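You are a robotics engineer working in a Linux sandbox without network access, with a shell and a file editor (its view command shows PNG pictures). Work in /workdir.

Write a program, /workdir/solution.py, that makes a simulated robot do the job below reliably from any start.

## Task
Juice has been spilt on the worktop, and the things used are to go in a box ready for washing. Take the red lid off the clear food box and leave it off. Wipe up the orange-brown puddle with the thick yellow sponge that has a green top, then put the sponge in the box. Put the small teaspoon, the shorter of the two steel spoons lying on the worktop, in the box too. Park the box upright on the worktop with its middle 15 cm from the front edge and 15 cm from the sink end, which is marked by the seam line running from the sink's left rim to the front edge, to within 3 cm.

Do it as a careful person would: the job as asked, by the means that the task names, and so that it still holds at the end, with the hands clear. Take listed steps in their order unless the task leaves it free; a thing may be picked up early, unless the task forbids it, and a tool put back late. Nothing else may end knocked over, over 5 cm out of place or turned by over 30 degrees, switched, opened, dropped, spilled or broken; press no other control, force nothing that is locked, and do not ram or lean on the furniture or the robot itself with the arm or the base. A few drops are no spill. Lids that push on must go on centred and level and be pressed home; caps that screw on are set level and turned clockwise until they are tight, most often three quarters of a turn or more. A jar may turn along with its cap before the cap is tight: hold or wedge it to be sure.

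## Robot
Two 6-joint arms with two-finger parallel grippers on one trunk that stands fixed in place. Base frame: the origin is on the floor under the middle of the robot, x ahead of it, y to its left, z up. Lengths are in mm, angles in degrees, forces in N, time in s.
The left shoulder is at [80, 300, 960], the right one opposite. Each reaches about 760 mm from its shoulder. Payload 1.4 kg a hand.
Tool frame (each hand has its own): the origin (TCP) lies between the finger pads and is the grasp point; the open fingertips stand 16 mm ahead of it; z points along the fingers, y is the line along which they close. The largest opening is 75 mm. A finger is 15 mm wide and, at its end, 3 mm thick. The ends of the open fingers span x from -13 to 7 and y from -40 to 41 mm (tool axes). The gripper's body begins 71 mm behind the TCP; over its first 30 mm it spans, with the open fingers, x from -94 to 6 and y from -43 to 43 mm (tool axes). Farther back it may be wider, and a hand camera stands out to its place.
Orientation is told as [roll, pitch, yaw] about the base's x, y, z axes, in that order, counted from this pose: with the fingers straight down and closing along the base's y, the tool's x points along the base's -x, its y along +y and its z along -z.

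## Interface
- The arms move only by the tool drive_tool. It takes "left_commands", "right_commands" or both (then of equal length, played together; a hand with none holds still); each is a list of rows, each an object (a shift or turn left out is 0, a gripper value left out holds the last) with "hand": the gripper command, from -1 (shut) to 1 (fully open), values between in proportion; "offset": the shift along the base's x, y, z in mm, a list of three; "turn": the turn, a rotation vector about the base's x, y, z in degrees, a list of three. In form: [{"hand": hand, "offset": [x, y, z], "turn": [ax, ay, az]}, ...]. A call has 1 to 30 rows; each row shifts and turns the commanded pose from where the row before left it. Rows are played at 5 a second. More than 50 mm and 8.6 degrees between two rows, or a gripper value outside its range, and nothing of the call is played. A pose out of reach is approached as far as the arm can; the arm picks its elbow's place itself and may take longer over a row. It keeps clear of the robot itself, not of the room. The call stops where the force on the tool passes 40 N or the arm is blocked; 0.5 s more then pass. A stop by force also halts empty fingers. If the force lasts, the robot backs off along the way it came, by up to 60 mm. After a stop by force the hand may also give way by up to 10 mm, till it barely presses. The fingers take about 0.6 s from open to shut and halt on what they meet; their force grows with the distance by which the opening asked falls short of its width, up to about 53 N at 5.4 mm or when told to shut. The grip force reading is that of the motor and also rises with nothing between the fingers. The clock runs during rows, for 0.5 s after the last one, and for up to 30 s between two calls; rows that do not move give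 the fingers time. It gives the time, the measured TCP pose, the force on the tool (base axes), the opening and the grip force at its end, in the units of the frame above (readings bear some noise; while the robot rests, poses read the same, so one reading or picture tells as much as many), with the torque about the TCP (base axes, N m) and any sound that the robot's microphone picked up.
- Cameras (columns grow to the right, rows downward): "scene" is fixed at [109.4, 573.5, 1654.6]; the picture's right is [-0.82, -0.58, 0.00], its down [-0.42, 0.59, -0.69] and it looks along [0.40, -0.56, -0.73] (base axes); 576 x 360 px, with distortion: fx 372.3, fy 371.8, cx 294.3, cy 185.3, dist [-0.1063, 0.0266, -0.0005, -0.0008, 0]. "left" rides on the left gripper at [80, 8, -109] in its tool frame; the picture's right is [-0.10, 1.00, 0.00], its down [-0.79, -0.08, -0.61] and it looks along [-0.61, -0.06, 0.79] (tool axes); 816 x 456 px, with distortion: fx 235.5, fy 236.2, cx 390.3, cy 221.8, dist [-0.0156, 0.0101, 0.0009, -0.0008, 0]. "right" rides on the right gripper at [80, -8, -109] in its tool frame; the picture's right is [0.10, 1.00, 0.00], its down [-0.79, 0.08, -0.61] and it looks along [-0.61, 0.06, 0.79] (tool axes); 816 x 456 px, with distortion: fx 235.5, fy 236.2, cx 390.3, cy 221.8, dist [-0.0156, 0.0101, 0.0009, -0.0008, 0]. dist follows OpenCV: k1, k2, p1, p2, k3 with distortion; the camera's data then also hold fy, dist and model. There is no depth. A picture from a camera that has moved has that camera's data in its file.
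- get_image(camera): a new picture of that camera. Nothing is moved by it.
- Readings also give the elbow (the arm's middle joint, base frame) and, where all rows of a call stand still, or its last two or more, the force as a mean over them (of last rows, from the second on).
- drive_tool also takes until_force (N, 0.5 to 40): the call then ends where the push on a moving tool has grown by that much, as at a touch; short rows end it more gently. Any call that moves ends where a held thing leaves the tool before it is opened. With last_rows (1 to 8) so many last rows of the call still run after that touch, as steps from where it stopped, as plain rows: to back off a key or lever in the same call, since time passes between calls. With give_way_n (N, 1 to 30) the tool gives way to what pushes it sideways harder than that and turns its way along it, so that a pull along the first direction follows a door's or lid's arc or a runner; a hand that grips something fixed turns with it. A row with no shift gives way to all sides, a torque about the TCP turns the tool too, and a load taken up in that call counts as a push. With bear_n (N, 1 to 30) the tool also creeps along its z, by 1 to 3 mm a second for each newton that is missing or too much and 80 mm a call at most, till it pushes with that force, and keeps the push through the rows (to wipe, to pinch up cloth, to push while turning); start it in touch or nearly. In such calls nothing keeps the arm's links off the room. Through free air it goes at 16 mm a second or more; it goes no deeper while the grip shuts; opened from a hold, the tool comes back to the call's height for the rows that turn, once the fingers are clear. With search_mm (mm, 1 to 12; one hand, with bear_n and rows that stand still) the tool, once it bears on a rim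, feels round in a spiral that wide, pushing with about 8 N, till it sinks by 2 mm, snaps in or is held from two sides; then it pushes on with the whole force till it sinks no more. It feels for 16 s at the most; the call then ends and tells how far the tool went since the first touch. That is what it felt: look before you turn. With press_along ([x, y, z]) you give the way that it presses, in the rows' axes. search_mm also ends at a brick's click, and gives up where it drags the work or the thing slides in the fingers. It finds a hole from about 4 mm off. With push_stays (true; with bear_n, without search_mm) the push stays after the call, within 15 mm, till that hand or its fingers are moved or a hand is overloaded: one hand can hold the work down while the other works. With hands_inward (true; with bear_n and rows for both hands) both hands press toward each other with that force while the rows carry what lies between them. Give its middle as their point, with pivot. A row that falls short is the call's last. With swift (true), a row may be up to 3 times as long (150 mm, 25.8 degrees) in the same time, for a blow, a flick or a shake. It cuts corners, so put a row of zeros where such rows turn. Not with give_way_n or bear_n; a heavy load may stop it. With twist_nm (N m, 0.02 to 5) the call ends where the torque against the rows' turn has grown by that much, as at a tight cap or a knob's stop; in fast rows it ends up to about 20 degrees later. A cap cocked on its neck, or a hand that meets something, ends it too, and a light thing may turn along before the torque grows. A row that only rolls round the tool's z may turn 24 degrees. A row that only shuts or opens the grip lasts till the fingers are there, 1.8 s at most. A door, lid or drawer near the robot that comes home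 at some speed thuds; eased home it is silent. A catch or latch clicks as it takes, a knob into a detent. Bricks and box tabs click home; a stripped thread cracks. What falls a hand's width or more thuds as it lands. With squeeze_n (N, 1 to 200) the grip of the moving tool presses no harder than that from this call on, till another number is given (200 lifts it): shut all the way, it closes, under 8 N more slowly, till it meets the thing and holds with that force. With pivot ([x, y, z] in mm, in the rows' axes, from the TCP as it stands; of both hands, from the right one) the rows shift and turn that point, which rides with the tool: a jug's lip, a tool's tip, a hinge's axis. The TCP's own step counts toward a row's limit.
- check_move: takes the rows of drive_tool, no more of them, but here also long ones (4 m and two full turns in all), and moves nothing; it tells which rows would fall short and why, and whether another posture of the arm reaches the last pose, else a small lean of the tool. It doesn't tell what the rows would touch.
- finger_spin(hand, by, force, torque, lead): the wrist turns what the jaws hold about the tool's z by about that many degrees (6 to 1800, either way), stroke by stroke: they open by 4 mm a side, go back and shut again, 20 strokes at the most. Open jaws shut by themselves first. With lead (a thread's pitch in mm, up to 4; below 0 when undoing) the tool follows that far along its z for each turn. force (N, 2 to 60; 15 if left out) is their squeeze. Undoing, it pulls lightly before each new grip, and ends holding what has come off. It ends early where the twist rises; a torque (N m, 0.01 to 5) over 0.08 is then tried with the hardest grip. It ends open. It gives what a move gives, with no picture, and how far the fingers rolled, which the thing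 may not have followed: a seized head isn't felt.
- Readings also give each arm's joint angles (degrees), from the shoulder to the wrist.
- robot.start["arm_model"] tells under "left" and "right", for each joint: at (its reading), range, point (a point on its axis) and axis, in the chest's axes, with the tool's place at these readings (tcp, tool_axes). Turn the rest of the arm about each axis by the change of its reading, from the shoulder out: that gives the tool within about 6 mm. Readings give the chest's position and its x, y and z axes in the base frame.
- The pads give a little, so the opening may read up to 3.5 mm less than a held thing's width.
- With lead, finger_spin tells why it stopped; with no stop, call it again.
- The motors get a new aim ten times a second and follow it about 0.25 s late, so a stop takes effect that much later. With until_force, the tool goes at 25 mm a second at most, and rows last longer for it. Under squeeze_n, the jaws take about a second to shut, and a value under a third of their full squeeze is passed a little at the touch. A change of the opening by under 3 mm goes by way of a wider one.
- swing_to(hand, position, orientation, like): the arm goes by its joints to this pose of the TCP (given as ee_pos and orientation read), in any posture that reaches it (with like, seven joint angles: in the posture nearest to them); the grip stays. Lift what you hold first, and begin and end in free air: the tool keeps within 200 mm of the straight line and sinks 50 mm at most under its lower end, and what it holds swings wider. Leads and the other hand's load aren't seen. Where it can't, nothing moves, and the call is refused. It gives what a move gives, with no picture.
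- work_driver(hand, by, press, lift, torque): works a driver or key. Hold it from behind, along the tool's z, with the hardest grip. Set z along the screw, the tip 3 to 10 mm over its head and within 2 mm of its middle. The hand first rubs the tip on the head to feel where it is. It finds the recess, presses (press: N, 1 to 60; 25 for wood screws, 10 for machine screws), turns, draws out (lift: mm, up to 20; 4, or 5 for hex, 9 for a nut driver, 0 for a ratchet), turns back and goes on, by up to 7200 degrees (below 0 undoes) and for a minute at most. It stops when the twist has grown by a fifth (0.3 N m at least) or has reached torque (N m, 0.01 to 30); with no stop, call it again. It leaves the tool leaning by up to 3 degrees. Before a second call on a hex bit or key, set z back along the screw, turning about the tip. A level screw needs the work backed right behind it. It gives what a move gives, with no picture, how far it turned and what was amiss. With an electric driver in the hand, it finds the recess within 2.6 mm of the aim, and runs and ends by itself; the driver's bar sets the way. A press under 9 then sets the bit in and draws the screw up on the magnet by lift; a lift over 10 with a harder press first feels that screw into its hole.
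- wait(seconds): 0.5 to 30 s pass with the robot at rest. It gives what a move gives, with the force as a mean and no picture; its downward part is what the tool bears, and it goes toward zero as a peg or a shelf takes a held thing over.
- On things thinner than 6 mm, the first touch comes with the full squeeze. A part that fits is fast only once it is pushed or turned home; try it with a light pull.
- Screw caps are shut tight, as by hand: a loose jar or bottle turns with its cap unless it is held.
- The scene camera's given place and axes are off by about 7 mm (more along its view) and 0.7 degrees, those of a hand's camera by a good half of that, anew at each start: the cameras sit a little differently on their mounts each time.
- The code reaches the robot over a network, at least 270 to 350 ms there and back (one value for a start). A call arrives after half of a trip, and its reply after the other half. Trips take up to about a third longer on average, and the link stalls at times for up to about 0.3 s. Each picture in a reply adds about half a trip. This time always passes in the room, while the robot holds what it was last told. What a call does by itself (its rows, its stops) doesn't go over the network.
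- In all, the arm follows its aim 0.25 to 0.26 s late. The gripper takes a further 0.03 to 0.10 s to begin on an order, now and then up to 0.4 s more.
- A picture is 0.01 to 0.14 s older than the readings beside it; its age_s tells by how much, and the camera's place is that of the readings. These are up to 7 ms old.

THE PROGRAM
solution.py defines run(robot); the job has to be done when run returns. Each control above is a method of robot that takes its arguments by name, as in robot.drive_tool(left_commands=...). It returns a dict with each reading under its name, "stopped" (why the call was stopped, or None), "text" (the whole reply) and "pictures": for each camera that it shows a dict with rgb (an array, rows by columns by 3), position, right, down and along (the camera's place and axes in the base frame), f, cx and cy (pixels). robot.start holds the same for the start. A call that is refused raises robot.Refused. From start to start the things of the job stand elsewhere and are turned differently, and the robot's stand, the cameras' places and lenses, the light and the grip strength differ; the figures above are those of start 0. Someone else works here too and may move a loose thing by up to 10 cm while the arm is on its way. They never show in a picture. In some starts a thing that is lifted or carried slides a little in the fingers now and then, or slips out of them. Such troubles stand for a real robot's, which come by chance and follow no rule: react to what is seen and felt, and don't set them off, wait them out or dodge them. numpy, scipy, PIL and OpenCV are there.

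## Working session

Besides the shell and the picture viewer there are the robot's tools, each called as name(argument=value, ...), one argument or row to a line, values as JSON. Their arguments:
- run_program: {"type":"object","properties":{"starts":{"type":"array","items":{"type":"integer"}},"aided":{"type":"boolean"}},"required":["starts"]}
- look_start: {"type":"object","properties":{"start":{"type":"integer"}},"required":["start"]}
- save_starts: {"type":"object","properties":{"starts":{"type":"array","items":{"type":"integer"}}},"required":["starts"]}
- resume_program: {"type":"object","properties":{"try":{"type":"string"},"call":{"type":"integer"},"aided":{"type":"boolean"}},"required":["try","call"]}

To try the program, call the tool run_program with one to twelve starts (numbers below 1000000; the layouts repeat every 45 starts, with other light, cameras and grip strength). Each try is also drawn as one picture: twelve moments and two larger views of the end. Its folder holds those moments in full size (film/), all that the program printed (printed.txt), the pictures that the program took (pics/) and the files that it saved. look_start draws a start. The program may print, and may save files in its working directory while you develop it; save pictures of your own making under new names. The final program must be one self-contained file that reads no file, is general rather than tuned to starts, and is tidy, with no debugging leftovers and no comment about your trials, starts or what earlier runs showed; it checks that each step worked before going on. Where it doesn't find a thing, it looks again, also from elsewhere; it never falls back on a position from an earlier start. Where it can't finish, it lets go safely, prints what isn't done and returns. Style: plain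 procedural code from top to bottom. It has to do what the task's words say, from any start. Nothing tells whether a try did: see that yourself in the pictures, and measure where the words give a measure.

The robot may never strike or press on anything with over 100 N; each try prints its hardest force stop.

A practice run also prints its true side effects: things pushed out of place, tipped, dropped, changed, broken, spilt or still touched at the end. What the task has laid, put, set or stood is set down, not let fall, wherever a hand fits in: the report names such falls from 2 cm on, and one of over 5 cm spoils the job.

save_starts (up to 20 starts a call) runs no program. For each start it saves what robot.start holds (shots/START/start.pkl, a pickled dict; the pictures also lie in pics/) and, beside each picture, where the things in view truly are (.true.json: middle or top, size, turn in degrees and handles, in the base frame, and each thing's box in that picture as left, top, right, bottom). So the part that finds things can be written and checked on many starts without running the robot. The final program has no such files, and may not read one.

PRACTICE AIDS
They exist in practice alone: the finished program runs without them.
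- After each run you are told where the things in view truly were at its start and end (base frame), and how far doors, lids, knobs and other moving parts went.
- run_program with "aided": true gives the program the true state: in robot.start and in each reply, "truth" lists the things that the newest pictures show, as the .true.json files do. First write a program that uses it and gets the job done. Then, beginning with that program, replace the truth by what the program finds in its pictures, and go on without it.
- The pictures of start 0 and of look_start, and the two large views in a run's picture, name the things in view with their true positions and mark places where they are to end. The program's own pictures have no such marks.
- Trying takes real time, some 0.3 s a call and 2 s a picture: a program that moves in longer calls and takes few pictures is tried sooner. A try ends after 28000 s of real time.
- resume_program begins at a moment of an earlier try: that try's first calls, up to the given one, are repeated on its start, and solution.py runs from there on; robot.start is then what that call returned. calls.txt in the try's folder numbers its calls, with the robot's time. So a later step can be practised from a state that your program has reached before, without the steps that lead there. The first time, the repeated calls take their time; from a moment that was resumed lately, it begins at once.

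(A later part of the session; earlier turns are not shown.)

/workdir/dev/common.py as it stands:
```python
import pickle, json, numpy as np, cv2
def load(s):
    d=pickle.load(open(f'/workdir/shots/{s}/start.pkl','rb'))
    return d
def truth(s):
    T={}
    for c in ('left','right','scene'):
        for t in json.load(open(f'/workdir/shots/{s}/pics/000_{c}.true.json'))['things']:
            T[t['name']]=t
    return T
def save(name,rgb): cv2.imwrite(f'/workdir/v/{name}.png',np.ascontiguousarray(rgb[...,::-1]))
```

View /workdir/v/s0.png

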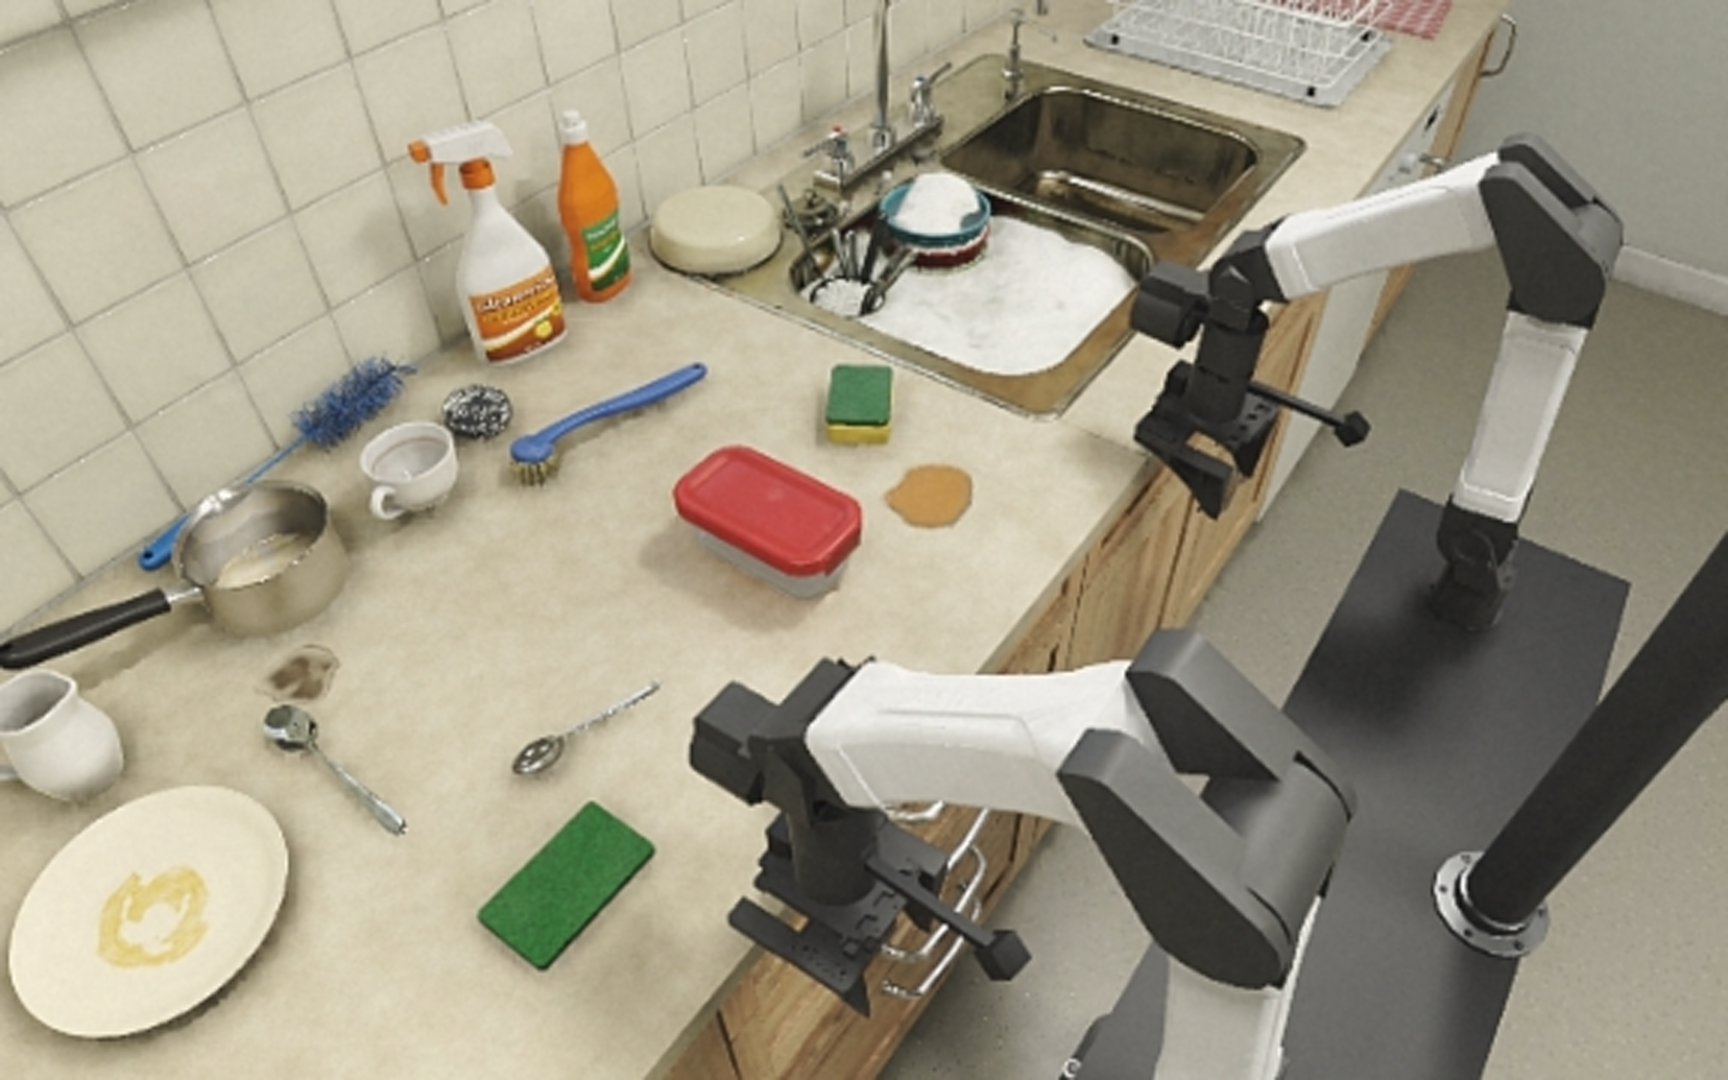

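View /workdir/v/m0.png

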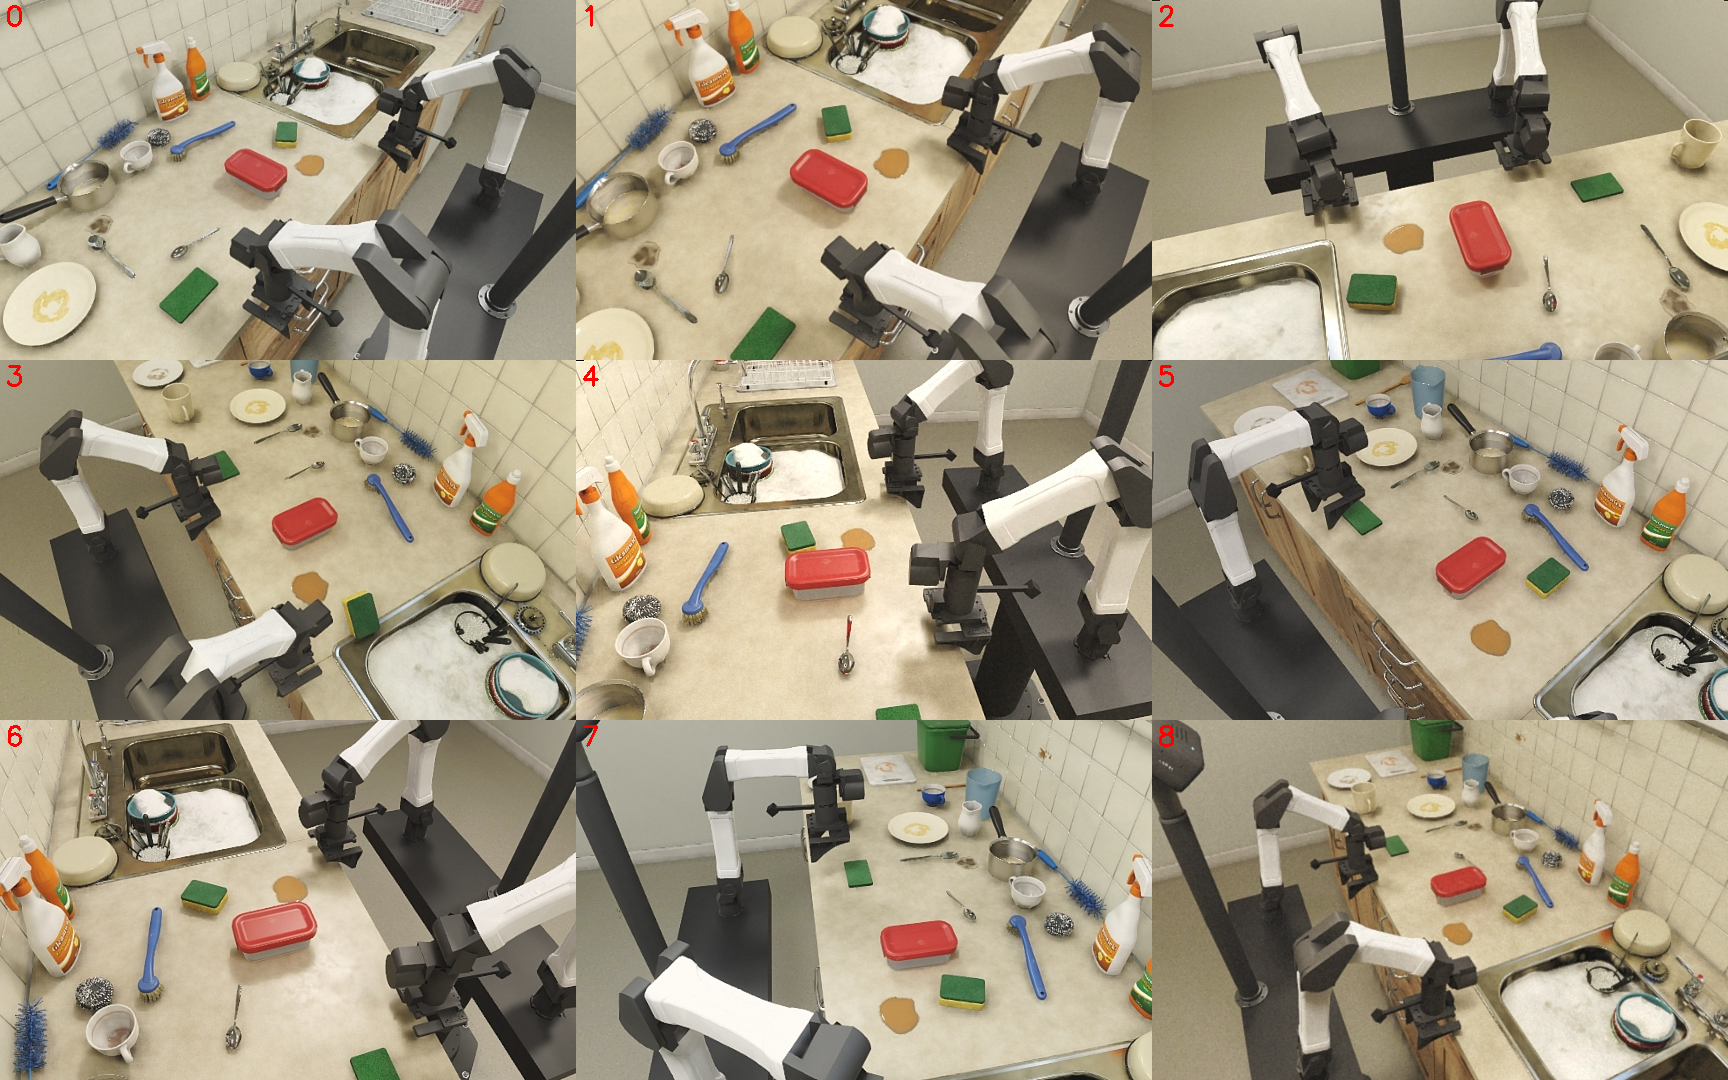

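View /workdir/v/m9.png

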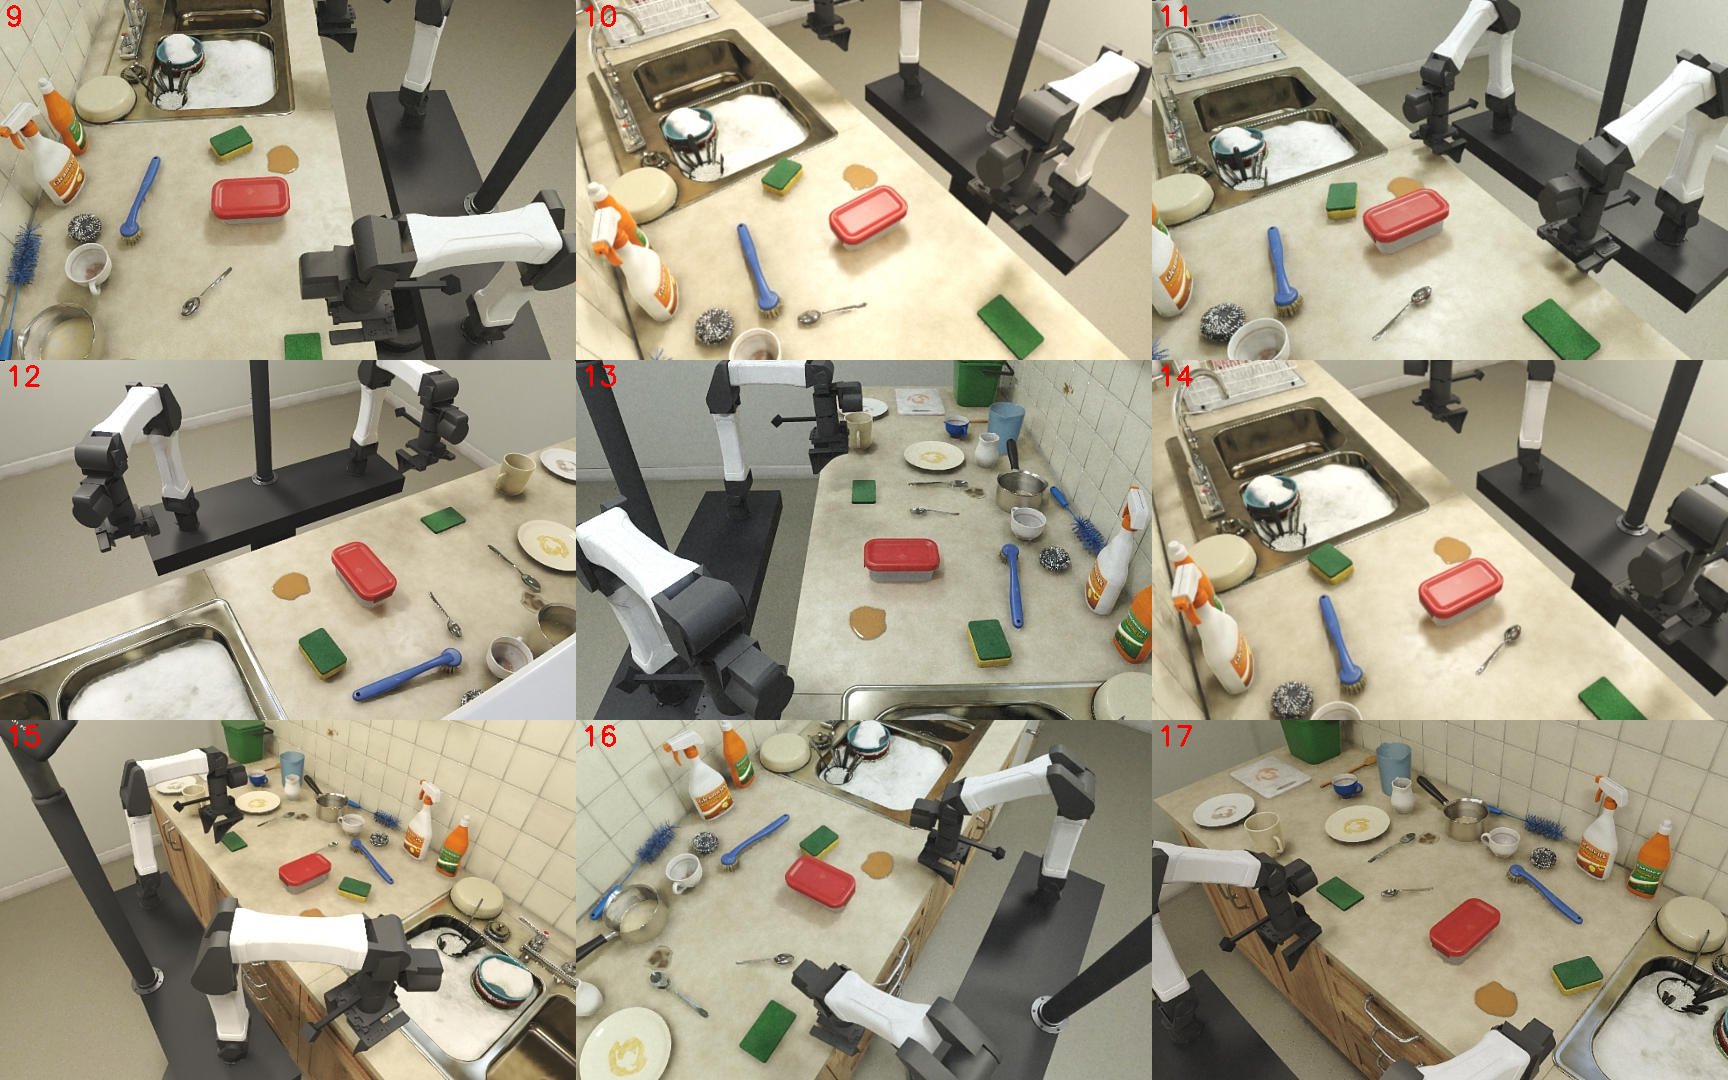

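View /workdir/v/m18.png

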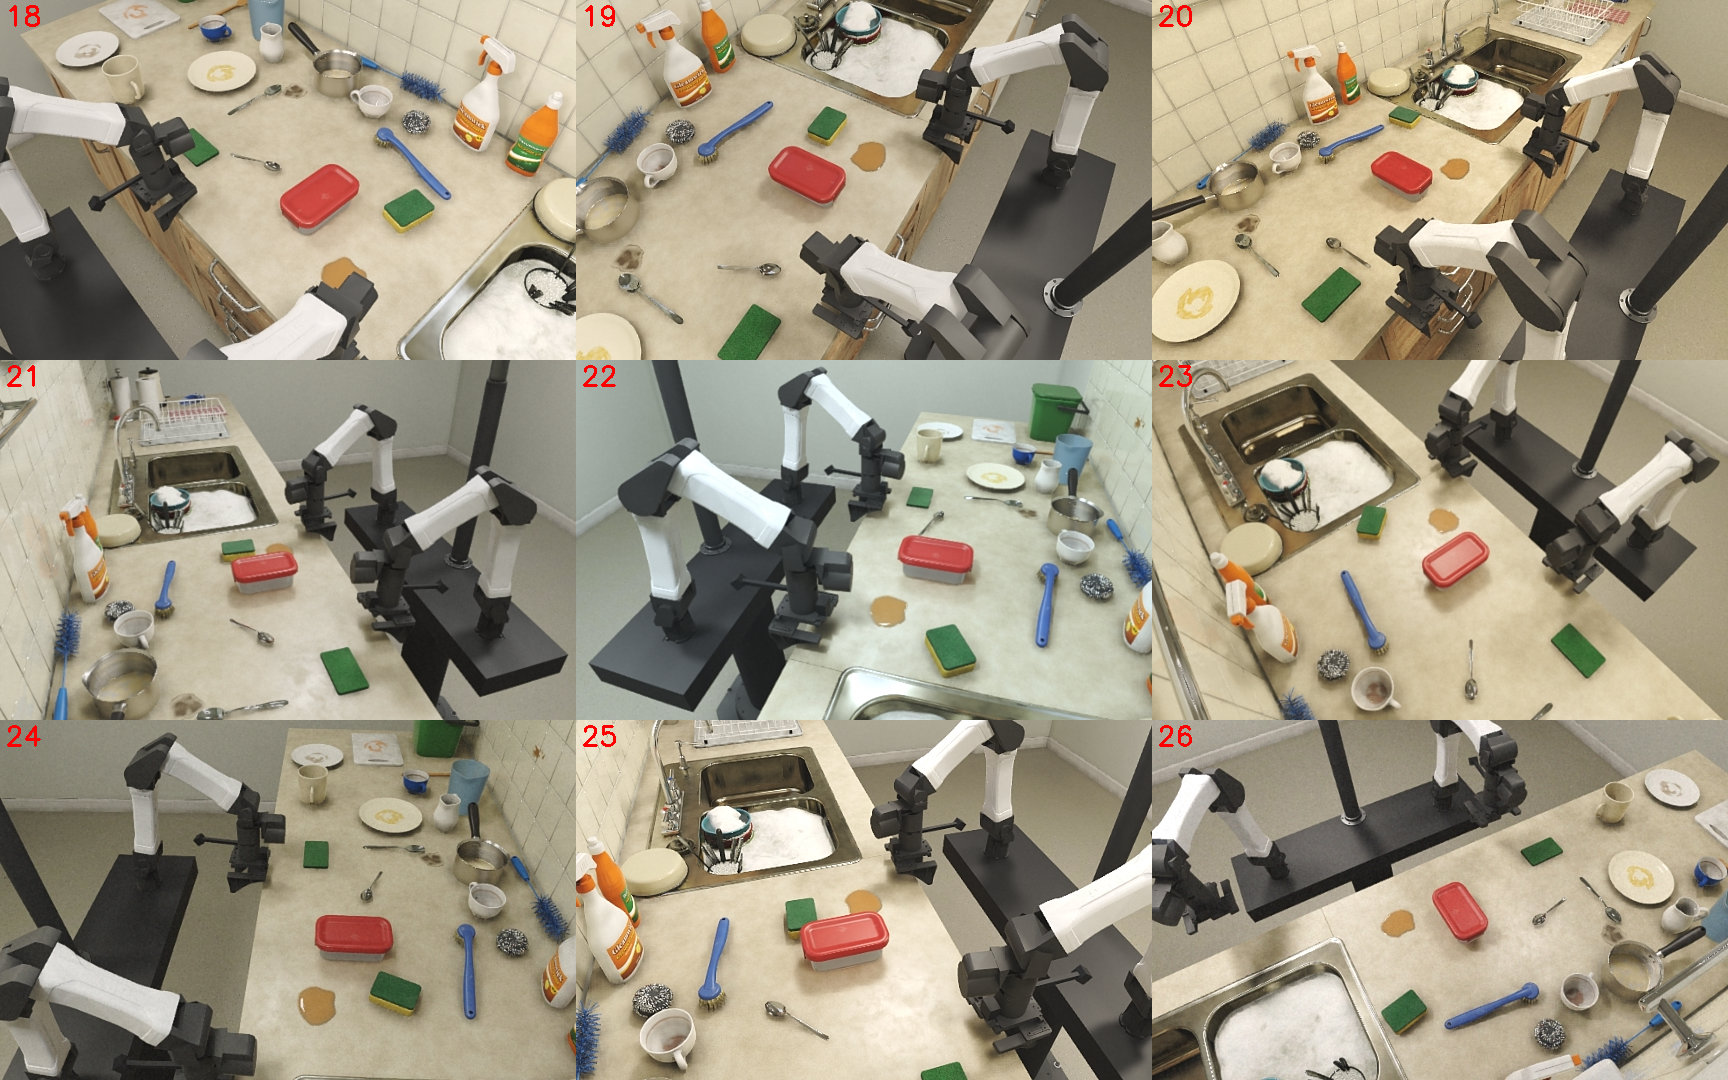

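View /workdir/v/m27.png

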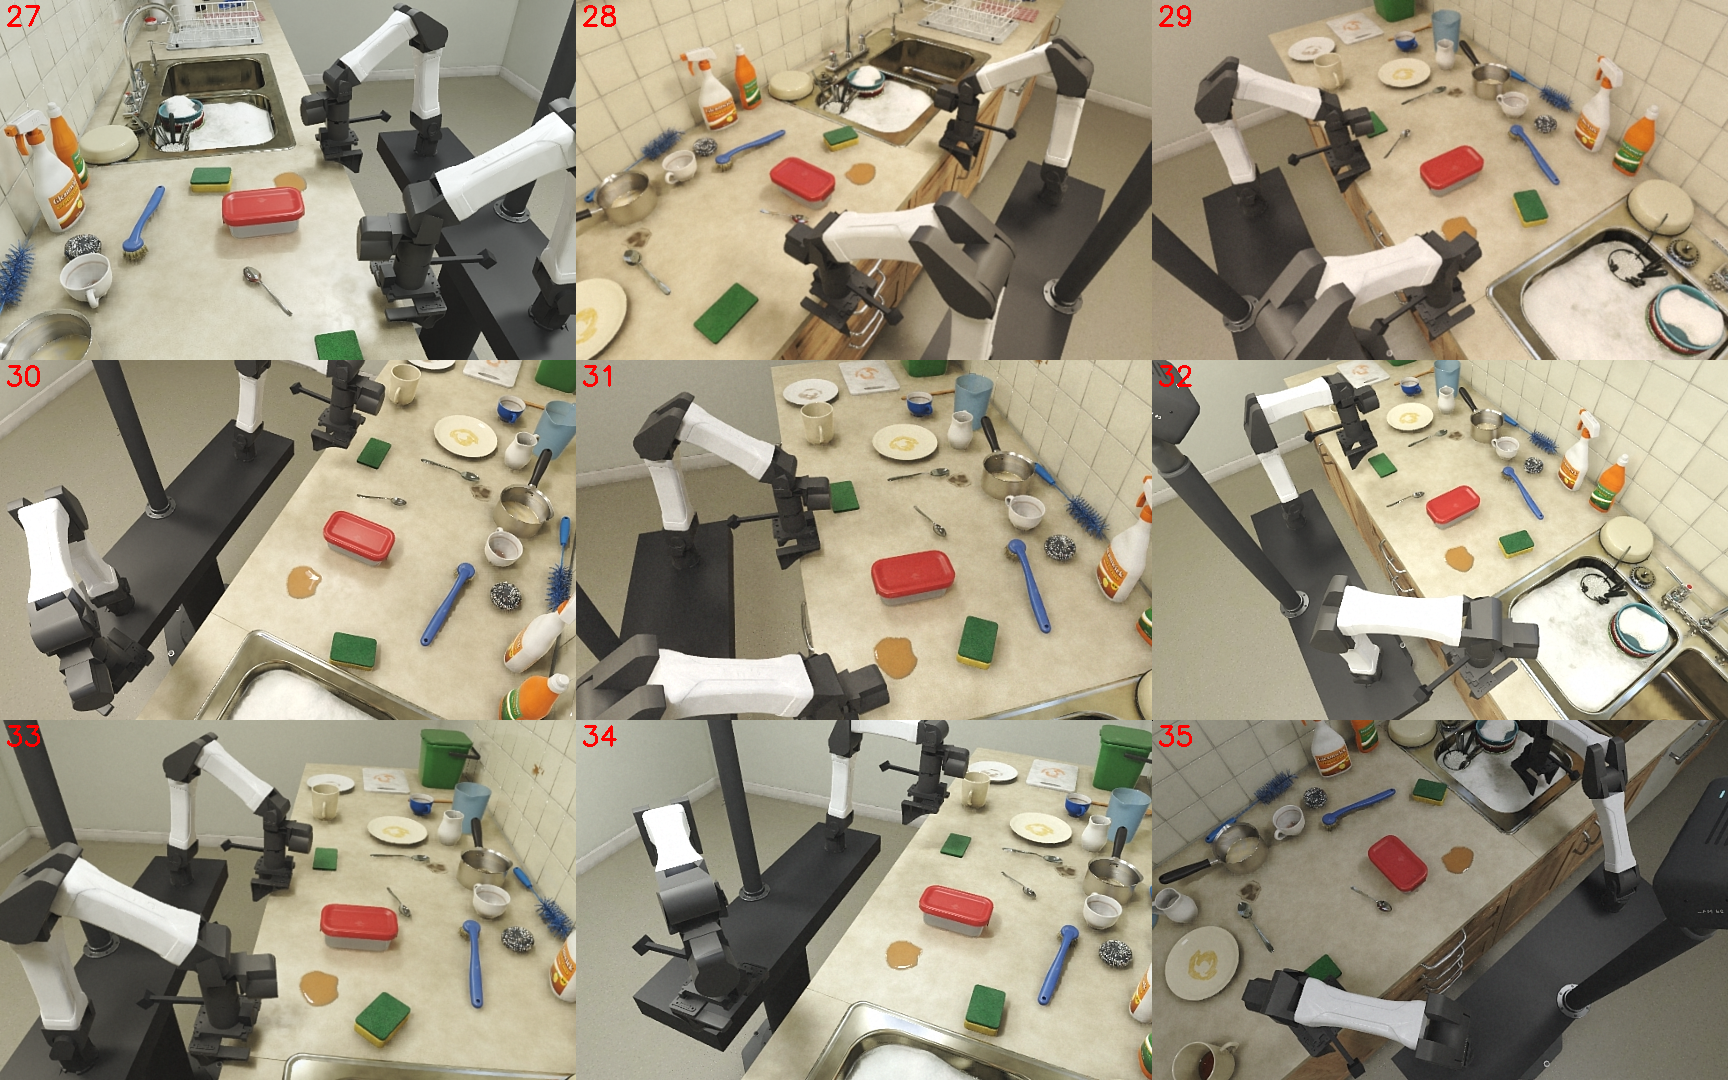

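View /workdir/v/m36.png

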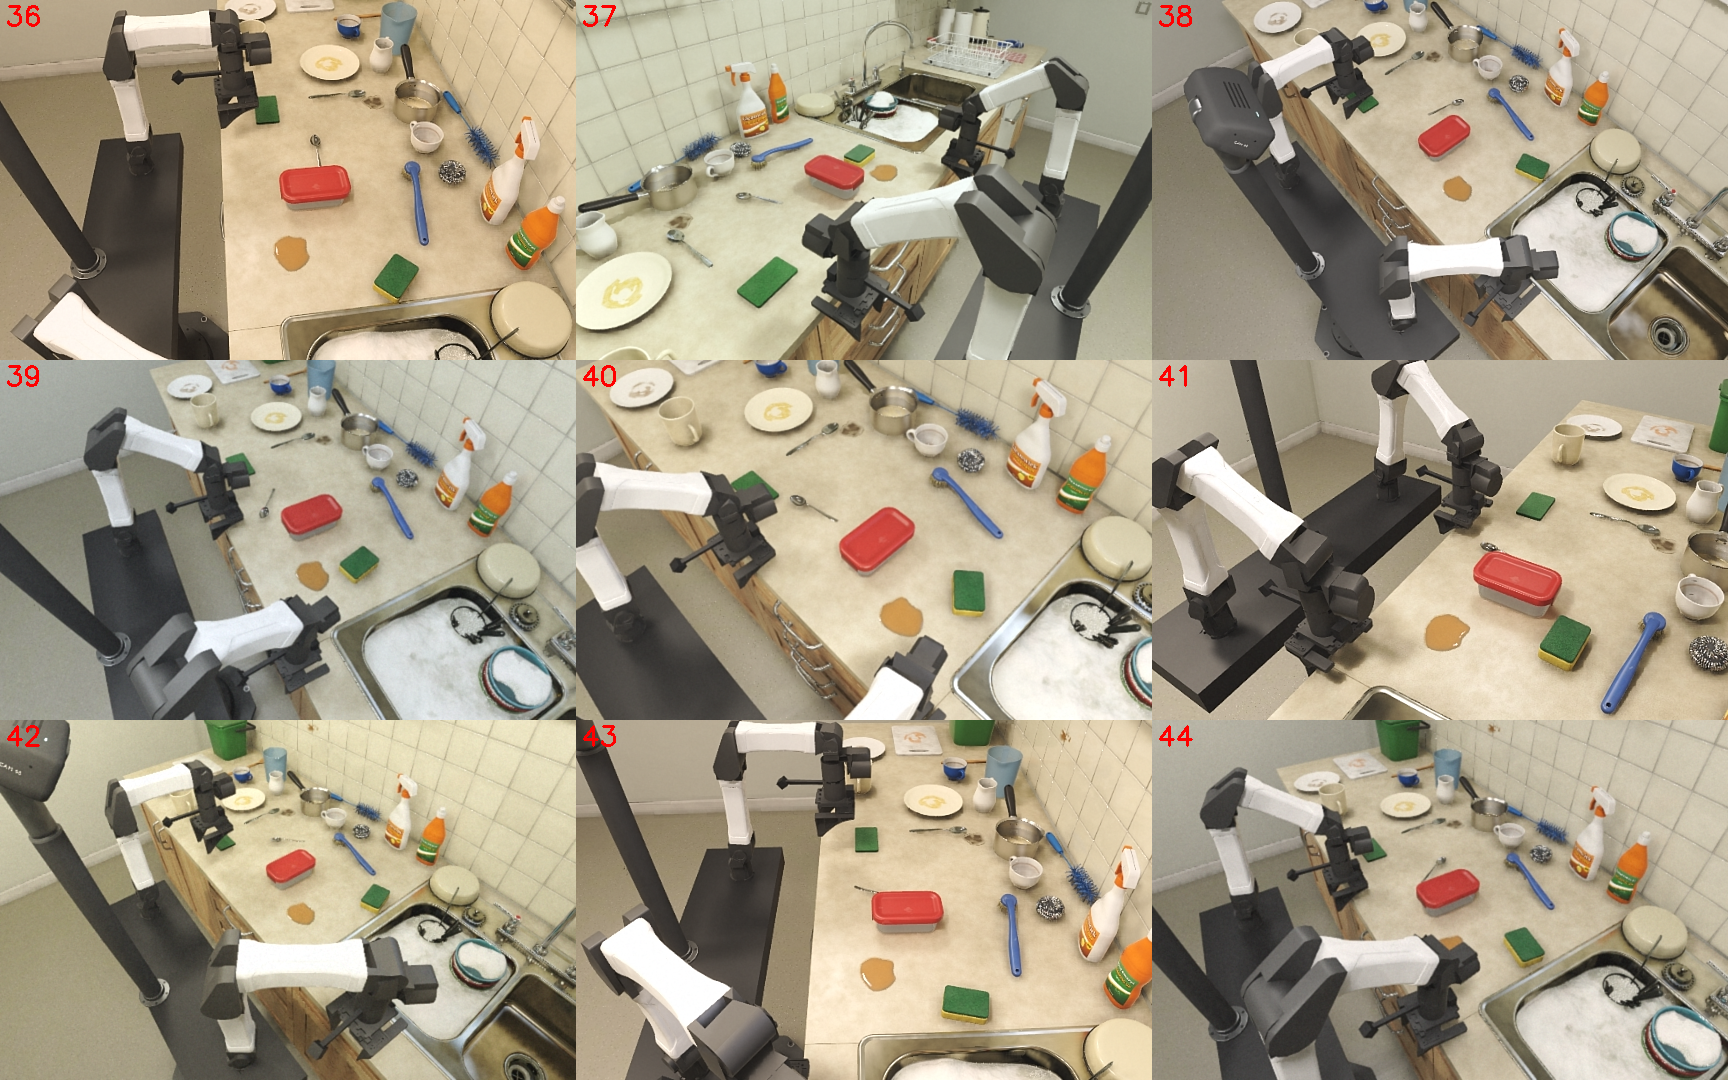

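```bash
cd /workdir/dev; cat > kin.py <<'E'
import numpy as np
from scipy.spatial.transform import Rotation as Rot
R0=np.diag([-1.,1.,-1.])
def R_of(rpy): return Rot.from_euler('xyz',rpy,degrees=True).as_matrix()@R0
def rpy_of(R): return Rot.from_matrix(R@R0.T).as_euler('xyz',degrees=True)
def rot(axis,deg):
    a=np.asarray(axis,float); return Rot.from_rotvec(a/np.linalg.norm(a)*np.radians(deg)).as_matrix()
BASE={'left':np.array([60.,300.,960.]),'right':np.array([60.,-300.,960.])}
WT=np.array([-44.0,0,-166.5])
def ik(side,p,R):
    """joint angles (j1 as azimuth, j2, j4, j5, yaw from 90, roll) and the reach left"""
    W=np.asarray(p)+R@WT-BASE[side]
    az=np.arctan2(W[1],W[0]); e=np.array([np.cos(az),np.sin(az),0]); n=np.array([-e[1],e[0],0])
    z=R[:,2]; yaw=np.degrees(np.arcsin(np.clip(z@n,-1,1)))
    a=np.arctan2(z@e,z[2])%(2*np.pi)
    r=W@e-20-74*np.sin(a); h=W[2]-74*np.cos(a)
    D=np.hypot(r,h); L1,L2=264.,252.2
    c=np.clip((D*D-L1*L1-L2*L2)/(2*L1*L2),-1,1); b=np.arccos(c)
    j2=np.degrees(np.arctan2(r,h)-np.arctan2(L2*np.sin(b),L1+L2*np.cos(b)))
    j4=np.degrees(b)+13.8; j5=np.degrees(a)-j2-j4
    x0=e*np.cos(a)-np.array([0,0,1.])*np.sin(a); y0=np.cross(z,x0)
    roll=np.degrees(np.arctan2(R[:,0]@y0,R[:,0]@x0))
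    return np.array([np.degrees(az),j2,j4,j5,yaw,roll]),L1+L2-D
def ok(side,p,R,m=3,mr=4):
    q,left=ik(side,p,R)
    return left>mr and abs(q[3])<88-m and abs(q[4])<88-m and abs(q[5])<118-m and q[1]<118-m and q[2]<175-m
def hand(az,tilt,roll=0):
    """fingers leaning by tilt toward azimuth az, rolled about themselves"""
    return rot([0,0,1],az)@rot([0,1,0],-tilt)@R0@rot([0,0,1],roll)
E
python3 -c "
from common import *; from kin import *
for s in (0,1,5,35):
  d=load(s)
  for side in ('left','right'):
    print(d[side+'_joint angles'],np.round(ik(side,d[side+'_ee_pos'],R_of(d[side+'_orientation']))[0],1))
for z in (910,960,1050,1150):
 print('z',z)
 for roll in (0,45,90,113):
  out=[]
  for t in range(0,91,10):
    rs=[r for r in range(150,800,2) if ok('left',[60+r,300,z],hand(0,t,roll))]
    R=hand(0,t,roll)
    out.append('%d:%s-%s(%d)'%(t,min(rs) if rs else '',max(rs) if rs else '',(R@[80,8,-109])[2]))
  print(roll,' '.join(out))
for s in range(45):
  T=truth(s); sp=T['sponge']; c=np.array(sp['corners'])[:,:2]; t=T['teaspoon']
  es=[c[1]-c[0],c[2]-c[1]]; L=max(es,key=np.linalg.norm)
  v=np.array(sp['centre'][:2])-[60,-300]; w=np.array(t['centre'][:2])-[60,300]
  rel=lambda a,v:(a-np.degrees(np.arctan2(v[1],v[0]))+180)%360-180
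  print(s,'sponge r %.0f rel %.0f'%(np.linalg.norm(v),(rel(np.degrees(np.arctan2(L[1],L[0])),v)+90)%180-90),'| spoon r %.0f rel %.0f'%(np.linalg.norm(w),rel(t['yaw'],w)), 'rel box',np.array(t['centre'][:2])-T['food box']['centre'][:2],np.array(sp['centre'][:2])-T['food box']['centre'][:2])
"
```

```text
[-0.3, 7.8, 0.0, 118.3, 53.6, 90.4, -0.3] [  0.3   7.7 118.3  53.6   0.4   0.3]
[-0.2, 7.9, 0.0, 118.4, 53.7, 89.5, -0.3] [ -0.2   7.9 118.4  53.6   0.5  -0.3]
[11.0, 7.5, 0.0, 118.5, 53.9, 90.4, 10.9] [-11.    7.5 118.5  54.    0.4 -10.9]
[10.9, 7.6, 0.0, 118.7, 53.2, 89.5, 10.9] [ 11.    7.5 118.8  53.2   0.4  10.9]
[0.2, 4.8, 0.0, 87.4, 87.5, 89.6, -0.2] [-0.2  4.9 87.3 87.6 -0.3  0.2]
[-36.2, 1.5, 0.0, 90.9, 87.8, 90.2, -36.0] [-36.2   1.6  90.8  87.8  -0.2 -35.9]
[-36.2, 1.3, 0.0, 90.7, 87.6, 90.4, -36.0] [36.2  1.4 90.7 87.6  0.4 36. ]
[-17.3, 50.8, 0.0, 53.2, 76.0, 90.4, -17.1] [-17.3  50.8  53.2  76.1  -0.3 -17.1]
z 910
0 0:150-440(109) 10:150-492(93) 20:150-536(75) 30:150-580(54) 40:150-626(32) 50:150-668(8) 60:150-706(-14) 70:150-736(-37) 80:342-760(-59) 90:468-772(-79)
45 0:150-452(109) 10:150-504(98) 20:150-548(85) 30:150-594(68) 40:150-638(50) 50:150-678(31) 60:150-714(10) 70:150-742(-10) 80:346-762(-31) 90:488-770(-50)
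90 0:150-482(109) 10:150-536(108) 20:150-580(105) 30:150-624(98) 40:150-666(88) 50:150-702(76) 60:150-732(61) 70:334-754(44) 80:398-766(26) 90:150-768(8)
113 0:150-500(109) 10:150-554(114) 20:150-598(115) 30:150-642(113) 40:150-682(108) 50:150-716(99) 60:312-744(87) 70:346-762(73) 80:436-770(56) 90:150-766(38)
z 960
0 0:150-394(109) 10:150-464(93) 20:150-512(75) 30:150-558(54) 40:150-606(32) 50:150-652(8) 60:150-692(-14) 70:150-728(-37) 80:158-754(-59) 90:168-770(-79)
45 0:150-406(109) 10:150-478(98) 20:150-526(85) 30:150-572(68) 40:150-618(50) 50:150-662(31) 60:150-702(10) 70:150-734(-10) 80:158-756(-31) 90:352-770(-50)
90 0:150-436(109) 10:150-510(108) 20:150-558(105) 30:150-606(98) 40:150-650(88) 50:150-690(76) 60:150-724(61) 70:152-748(44) 80:156-764(26) 90:150-770(8)
113 0:150-454(109) 10:150-530(114) 20:150-578(115) 30:150-624(113) 40:150-668(108) 50:150-706(99) 60:150-736(87) 70:154-758(73) 80:150-770(56) 90:150-770(38)
z 1050
0 0:-(109) 10:184-330(93) 20:150-442(75) 30:150-500(54) 40:150-554(32) 50:150-604(8) 60:150-654(-14) 70:150-696(-37) 80:158-730(-59) 90:168-754(-79)
45 0:-(109) 10:188-348(98) 20:150-458(85) 30:150-516(68) 40:150-568(50) 50:150-618(31) 60:150-664(10) 70:152-704(-10) 80:162-736(-31) 90:170-756(-50)
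90 0:-(109) 10:202-392(108) 20:150-498(105) 30:150-554(98) 40:150-604(88) 50:150-652(76) 60:152-692(61) 70:160-726(44) 80:166-750(26) 90:172-762(8)
113 0:-(109) 10:212-418(114) 20:156-522(115) 30:150-574(113) 40:150-624(108) 50:152-670(99) 60:160-708(87) 70:166-738(73) 80:168-756(56) 90:322-766(38)
z 1150
0 0:-(109) 10:-(93) 20:-(75) 30:270-328(54) 40:152-456(32) 50:150-520(8) 60:150-580(-14) 70:150-634(-37) 80:158-680(-59) 90:168-716(-79)
45 0:-(109) 10:-(98) 20:-(85) 30:248-370(68) 40:160-476(50) 50:150-538(31) 60:150-596(10) 70:156-648(-10) 80:164-690(-31) 90:170-720(-50)
90 0:-(109) 10:-(108) 20:-(105) 30:234-442(98) 40:172-520(88) 50:160-580(76) 60:162-632(61) 70:166-676(44) 80:168-710(26) 90:172-734(8)
113 0:-(109) 10:-(114) 20:-(115) 30:230-474(113) 40:178-546(108) 50:168-602(99) 60:168-652(87) 70:170-692(73) 80:170-722(56) 90:172-740(38)
0 sponge r 626 rel -71 | spoon r 556 rel 79 rel box [ -4. 241.] [  50. -210.]
1 sponge r 637 rel -63 | spoon r 590 rel 120 rel box [ 80. 266.] [ 101. -171.]
2 sponge r 569 rel 60 | spoon r 647 rel -9 rel box [122. 113.] [  48. -241.]
3 sponge r 492 rel 76 | spoon r 634 rel 2 rel box [122. 199.] [ -22. -288.]
4 sponge r 623 rel 80 | spoon r 487 rel 87 rel box [-25. 152.] [  62. -153.]
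5 sponge r 620 rel -16 | spoon r 612 rel -81 rel box [144. 199.] [ 136. -130.]
6 sponge r 649 rel -49 | spoon r 646 rel 86 rel box [118. 148.] [ 125. -168.]
7 sponge r 552 rel -38 | spoon r 634 rel -64 rel box [158. 160.] [  66. -131.]
8 sponge r 739 rel -5 | spoon r 671 rel 114 rel box [109. 144.] [ 136. -151.]
9 sponge r 519 rel 16 | spoon r 566 rel 57 rel box [ 95. 189.] [  49. -199.]
10 sponge r 572 rel 12 | spoon r 638 rel -12 rel box [174. 127.] [  91. -247.]
11 sponge r 600 rel 51 | spoon r 632 rel -153 rel box [108. 170.] [  75. -168.]
12 sponge r 600 rel -7 | spoon r 649 rel 4 rel box [165. 124.] [ 128. -183.]
13 sponge r 628 rel 88 | spoon r 571 rel -176 rel box [108. 240.] [ 163. -222.]
14 sponge r 651 rel -80 | spoon r 492 rel -143 rel box [  3. 135.] [ 189. -247.]
15 sponge r 602 rel -82 | spoon r 640 rel 13 rel box [164. 110.] [ 102. -133.]
16 sponge r 627 rel 61 | spoon r 530 rel -139 rel box [ 15. 224.] [  92. -125.]
17 sponge r 641 rel -34 | spoon r 597 rel 153 rel box [ 32. 223.] [  79. -251.]
18 sponge r 664 rel -25 | spoon r 507 rel -58 rel box [-11. 208.] [ 134. -137.]
19 sponge r 595 rel 72 | spoon r 509 rel -153 rel box [ -1. 235.] [  57. -171.]
20 sponge r 769 rel -0 | spoon r 519 rel 3 rel box [-41. 252.] [ 202. -245.]
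21 sponge r 569 rel -18 | spoon r 599 rel 138 rel box [ 75. 173.] [  43. -165.]
22 sponge r 575 rel -65 | spoon r 483 rel 81 rel box [-36. 207.] [  62. -237.]
23 sponge r 612 rel 33 | spoon r 646 rel 52 rel box [135. 224.] [  95. -258.]
24 sponge r 684 rel -42 | spoon r 624 rel -113 rel box [ 63. 223.] [  86. -126.]
25 sponge r 608 rel 69 | spoon r 654 rel -31 rel box [123. 136.] [  70. -119.]
26 sponge r 642 rel 86 | spoon r 559 rel -83 rel box [ 98. 239.] [ 163. -245.]
27 sponge r 636 rel -19 | spoon r 535 rel -46 rel box [ 12. 183.] [ 113. -173.]
28 sponge r 637 rel 46 | spoon r 561 rel -153 rel box [-10.  91.] [  54. -232.]
29 sponge r 638 rel 55 | spoon r 449 rel 33 rel box [-62. 217.] [ 110. -200.]
30 sponge r 581 rel 2 | spoon r 457 rel 15 rel box [ -3. 184.] [ 105. -265.]
31 sponge r 623 rel 41 | spoon r 618 rel -71 rel box [106. 203.] [  86. -167.]
32 sponge r 561 rel -22 | spoon r 391 rel 14 rel box [-101.  145.] [  94. -211.]
33 sponge r 569 rel 40 | spoon r 625 rel -65 rel box [108. 159.] [  46. -229.]
34 sponge r 603 rel 82 | spoon r 582 rel -38 rel box [121. 222.] [ 133. -243.]
35 sponge r 629 rel 17 | spoon r 460 rel -154 rel box [ -9. 110.] [ 150. -245.]
36 sponge r 620 rel 31 | spoon r 497 rel 95 rel box [ 34. 150.] [ 143. -256.]
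37 sponge r 601 rel 77 | spoon r 710 rel 35 rel box [137. 166.] [  25. -163.]
38 sponge r 614 rel -79 | spoon r 584 rel -2 rel box [110. 122.] [ 147. -257.]
39 sponge r 596 rel -8 | spoon r 439 rel -122 rel box [-75. 142.] [  46. -186.]
40 sponge r 585 rel 28 | spoon r 490 rel 111 rel box [-23. 196.] [  59. -215.]
41 sponge r 699 rel 63 | spoon r 460 rel -168 rel box [-71. 114.] [133. -76.]
42 sponge r 621 rel 4 | spoon r 576 rel 143 rel box [116. 178.] [ 145. -262.]
43 sponge r 572 rel -24 | spoon r 418 rel -11 rel box [-68. 106.] [ 104. -252.]
44 sponge r 590 rel 71 | spoon r 556 rel 39 rel box [ 37. 148.] [  70. -244.]
```

```bash
cd /workdir/dev; cat > lib0.py <<'E'
import cv2, pickle
G={}
def pose(side): r=G['last']; return np.array(r[side+'_ee_pos'],float),R_of(r[side+'_orientation'])
def show(tag,side):
    r=G['last']; print('%-10s t=%.1f'%(tag,r['time']),side[0],r[side+'_ee_pos'],r[side+'_orientation'],'F',r[side+'_force'],'op',r[side+'_opening'],r[side+'_gripper_force'],'stop',r['stopped'], [l for l in r['text'].split('\n') if not l.startswith(('left_','right_','time','chest'))])
def drive(**k):
    G['last']=G['robot'].drive_tool(**k); return G['last']
def rows_to(p0,Ra,p1,Rb,step=35,ang=7,hand=None):
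    rv=Rot.from_matrix(Rb@Ra.T).as_rotvec(degrees=True); d=np.array(p1)-p0
    n=int(max(1,np.ceil(np.linalg.norm(d)/step),np.ceil(np.linalg.norm(rv)/ang)))
    r={'offset':list(map(float,d/n)),'turn':list(map(float,rv/n))}
    if hand is not None: r['hand']=hand
    return [dict(r) for _ in range(n)]
def go(side,p,R=None,step=35,hand=None,tag='go',**k):
    p0,Ra=pose(side); R=Ra if R is None else R
    rows=rows_to(p0,Ra,p,R,step,hand=hand)
    for i in range(0,len(rows),30): drive(**{side+'_commands':rows[i:i+30]},**k)
    show(tag,side); print('   err',np.round(pose(side)[0]-p,1),np.round(Rot.from_matrix(pose(side)[1]@R.T).as_rotvec(degrees=True),1))
def rel(side,d,n=1,tag='rel',hand=None,turn=(0,0,0),**k):
    r={'offset':[float(x)/n for x in d],'turn':[float(x)/n for x in turn]}
    if hand is not None: r['hand']=hand
    drive(**{side+'_commands':[dict(r) for _ in range(n)]},**k); show(tag,side)
def pic(c,name=None):
    r=G['robot'].get_image(camera=c)
    if name: pickle.dump(r,open(name+'.pkl','wb'))
    return r
def init(robot): G['robot']=robot; G['last']=robot.start
E
cat > e.py <<'E'
def run(robot):
    import os; print(os.getcwd(), os.path.exists('/workdir/dev'))
    init(robot)
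    print(robot.start.get('truth'))
    rel('left',[0,0,150],5); print(G['last'].keys(), G['last']['pictures'].keys()); print(G['last']['text'])
    rel('left',[0,0,0],2)
    rel('left',[0,0,0],2)
    rel('left',[5,0,0],1)
    rel('left',[5,0,0],1)
    rel('left',[-5,0,0],1)
    rel('left',[-5,0,0],1)
    rel('right',[0,0,150],5)
    go('left',[500,200,1080],hand(-15,25)); r=pic('left','a'); print(r.keys(), r['text'])
    go('left',[500,200,1080],hand(-15,25))
    go('left',[480,60,1020],hand(-10,25)); pic('left','b'); pic('scene','b2')
    go('right',[480,-200,1020],hand(30,30)); pic('right','c')
    go('right',[530,-150,980],hand(50,40)); pic('right','d')
    go('left',[450,150,1000],hand(-10,25))
    go('left',[500,70,980],hand(-10,35)); pic('left','e'); pic('right','f'); pic('scene','f2')
E
cat kin.py lib0.py e.py > ../solution.py
```

```text
(no output)
```

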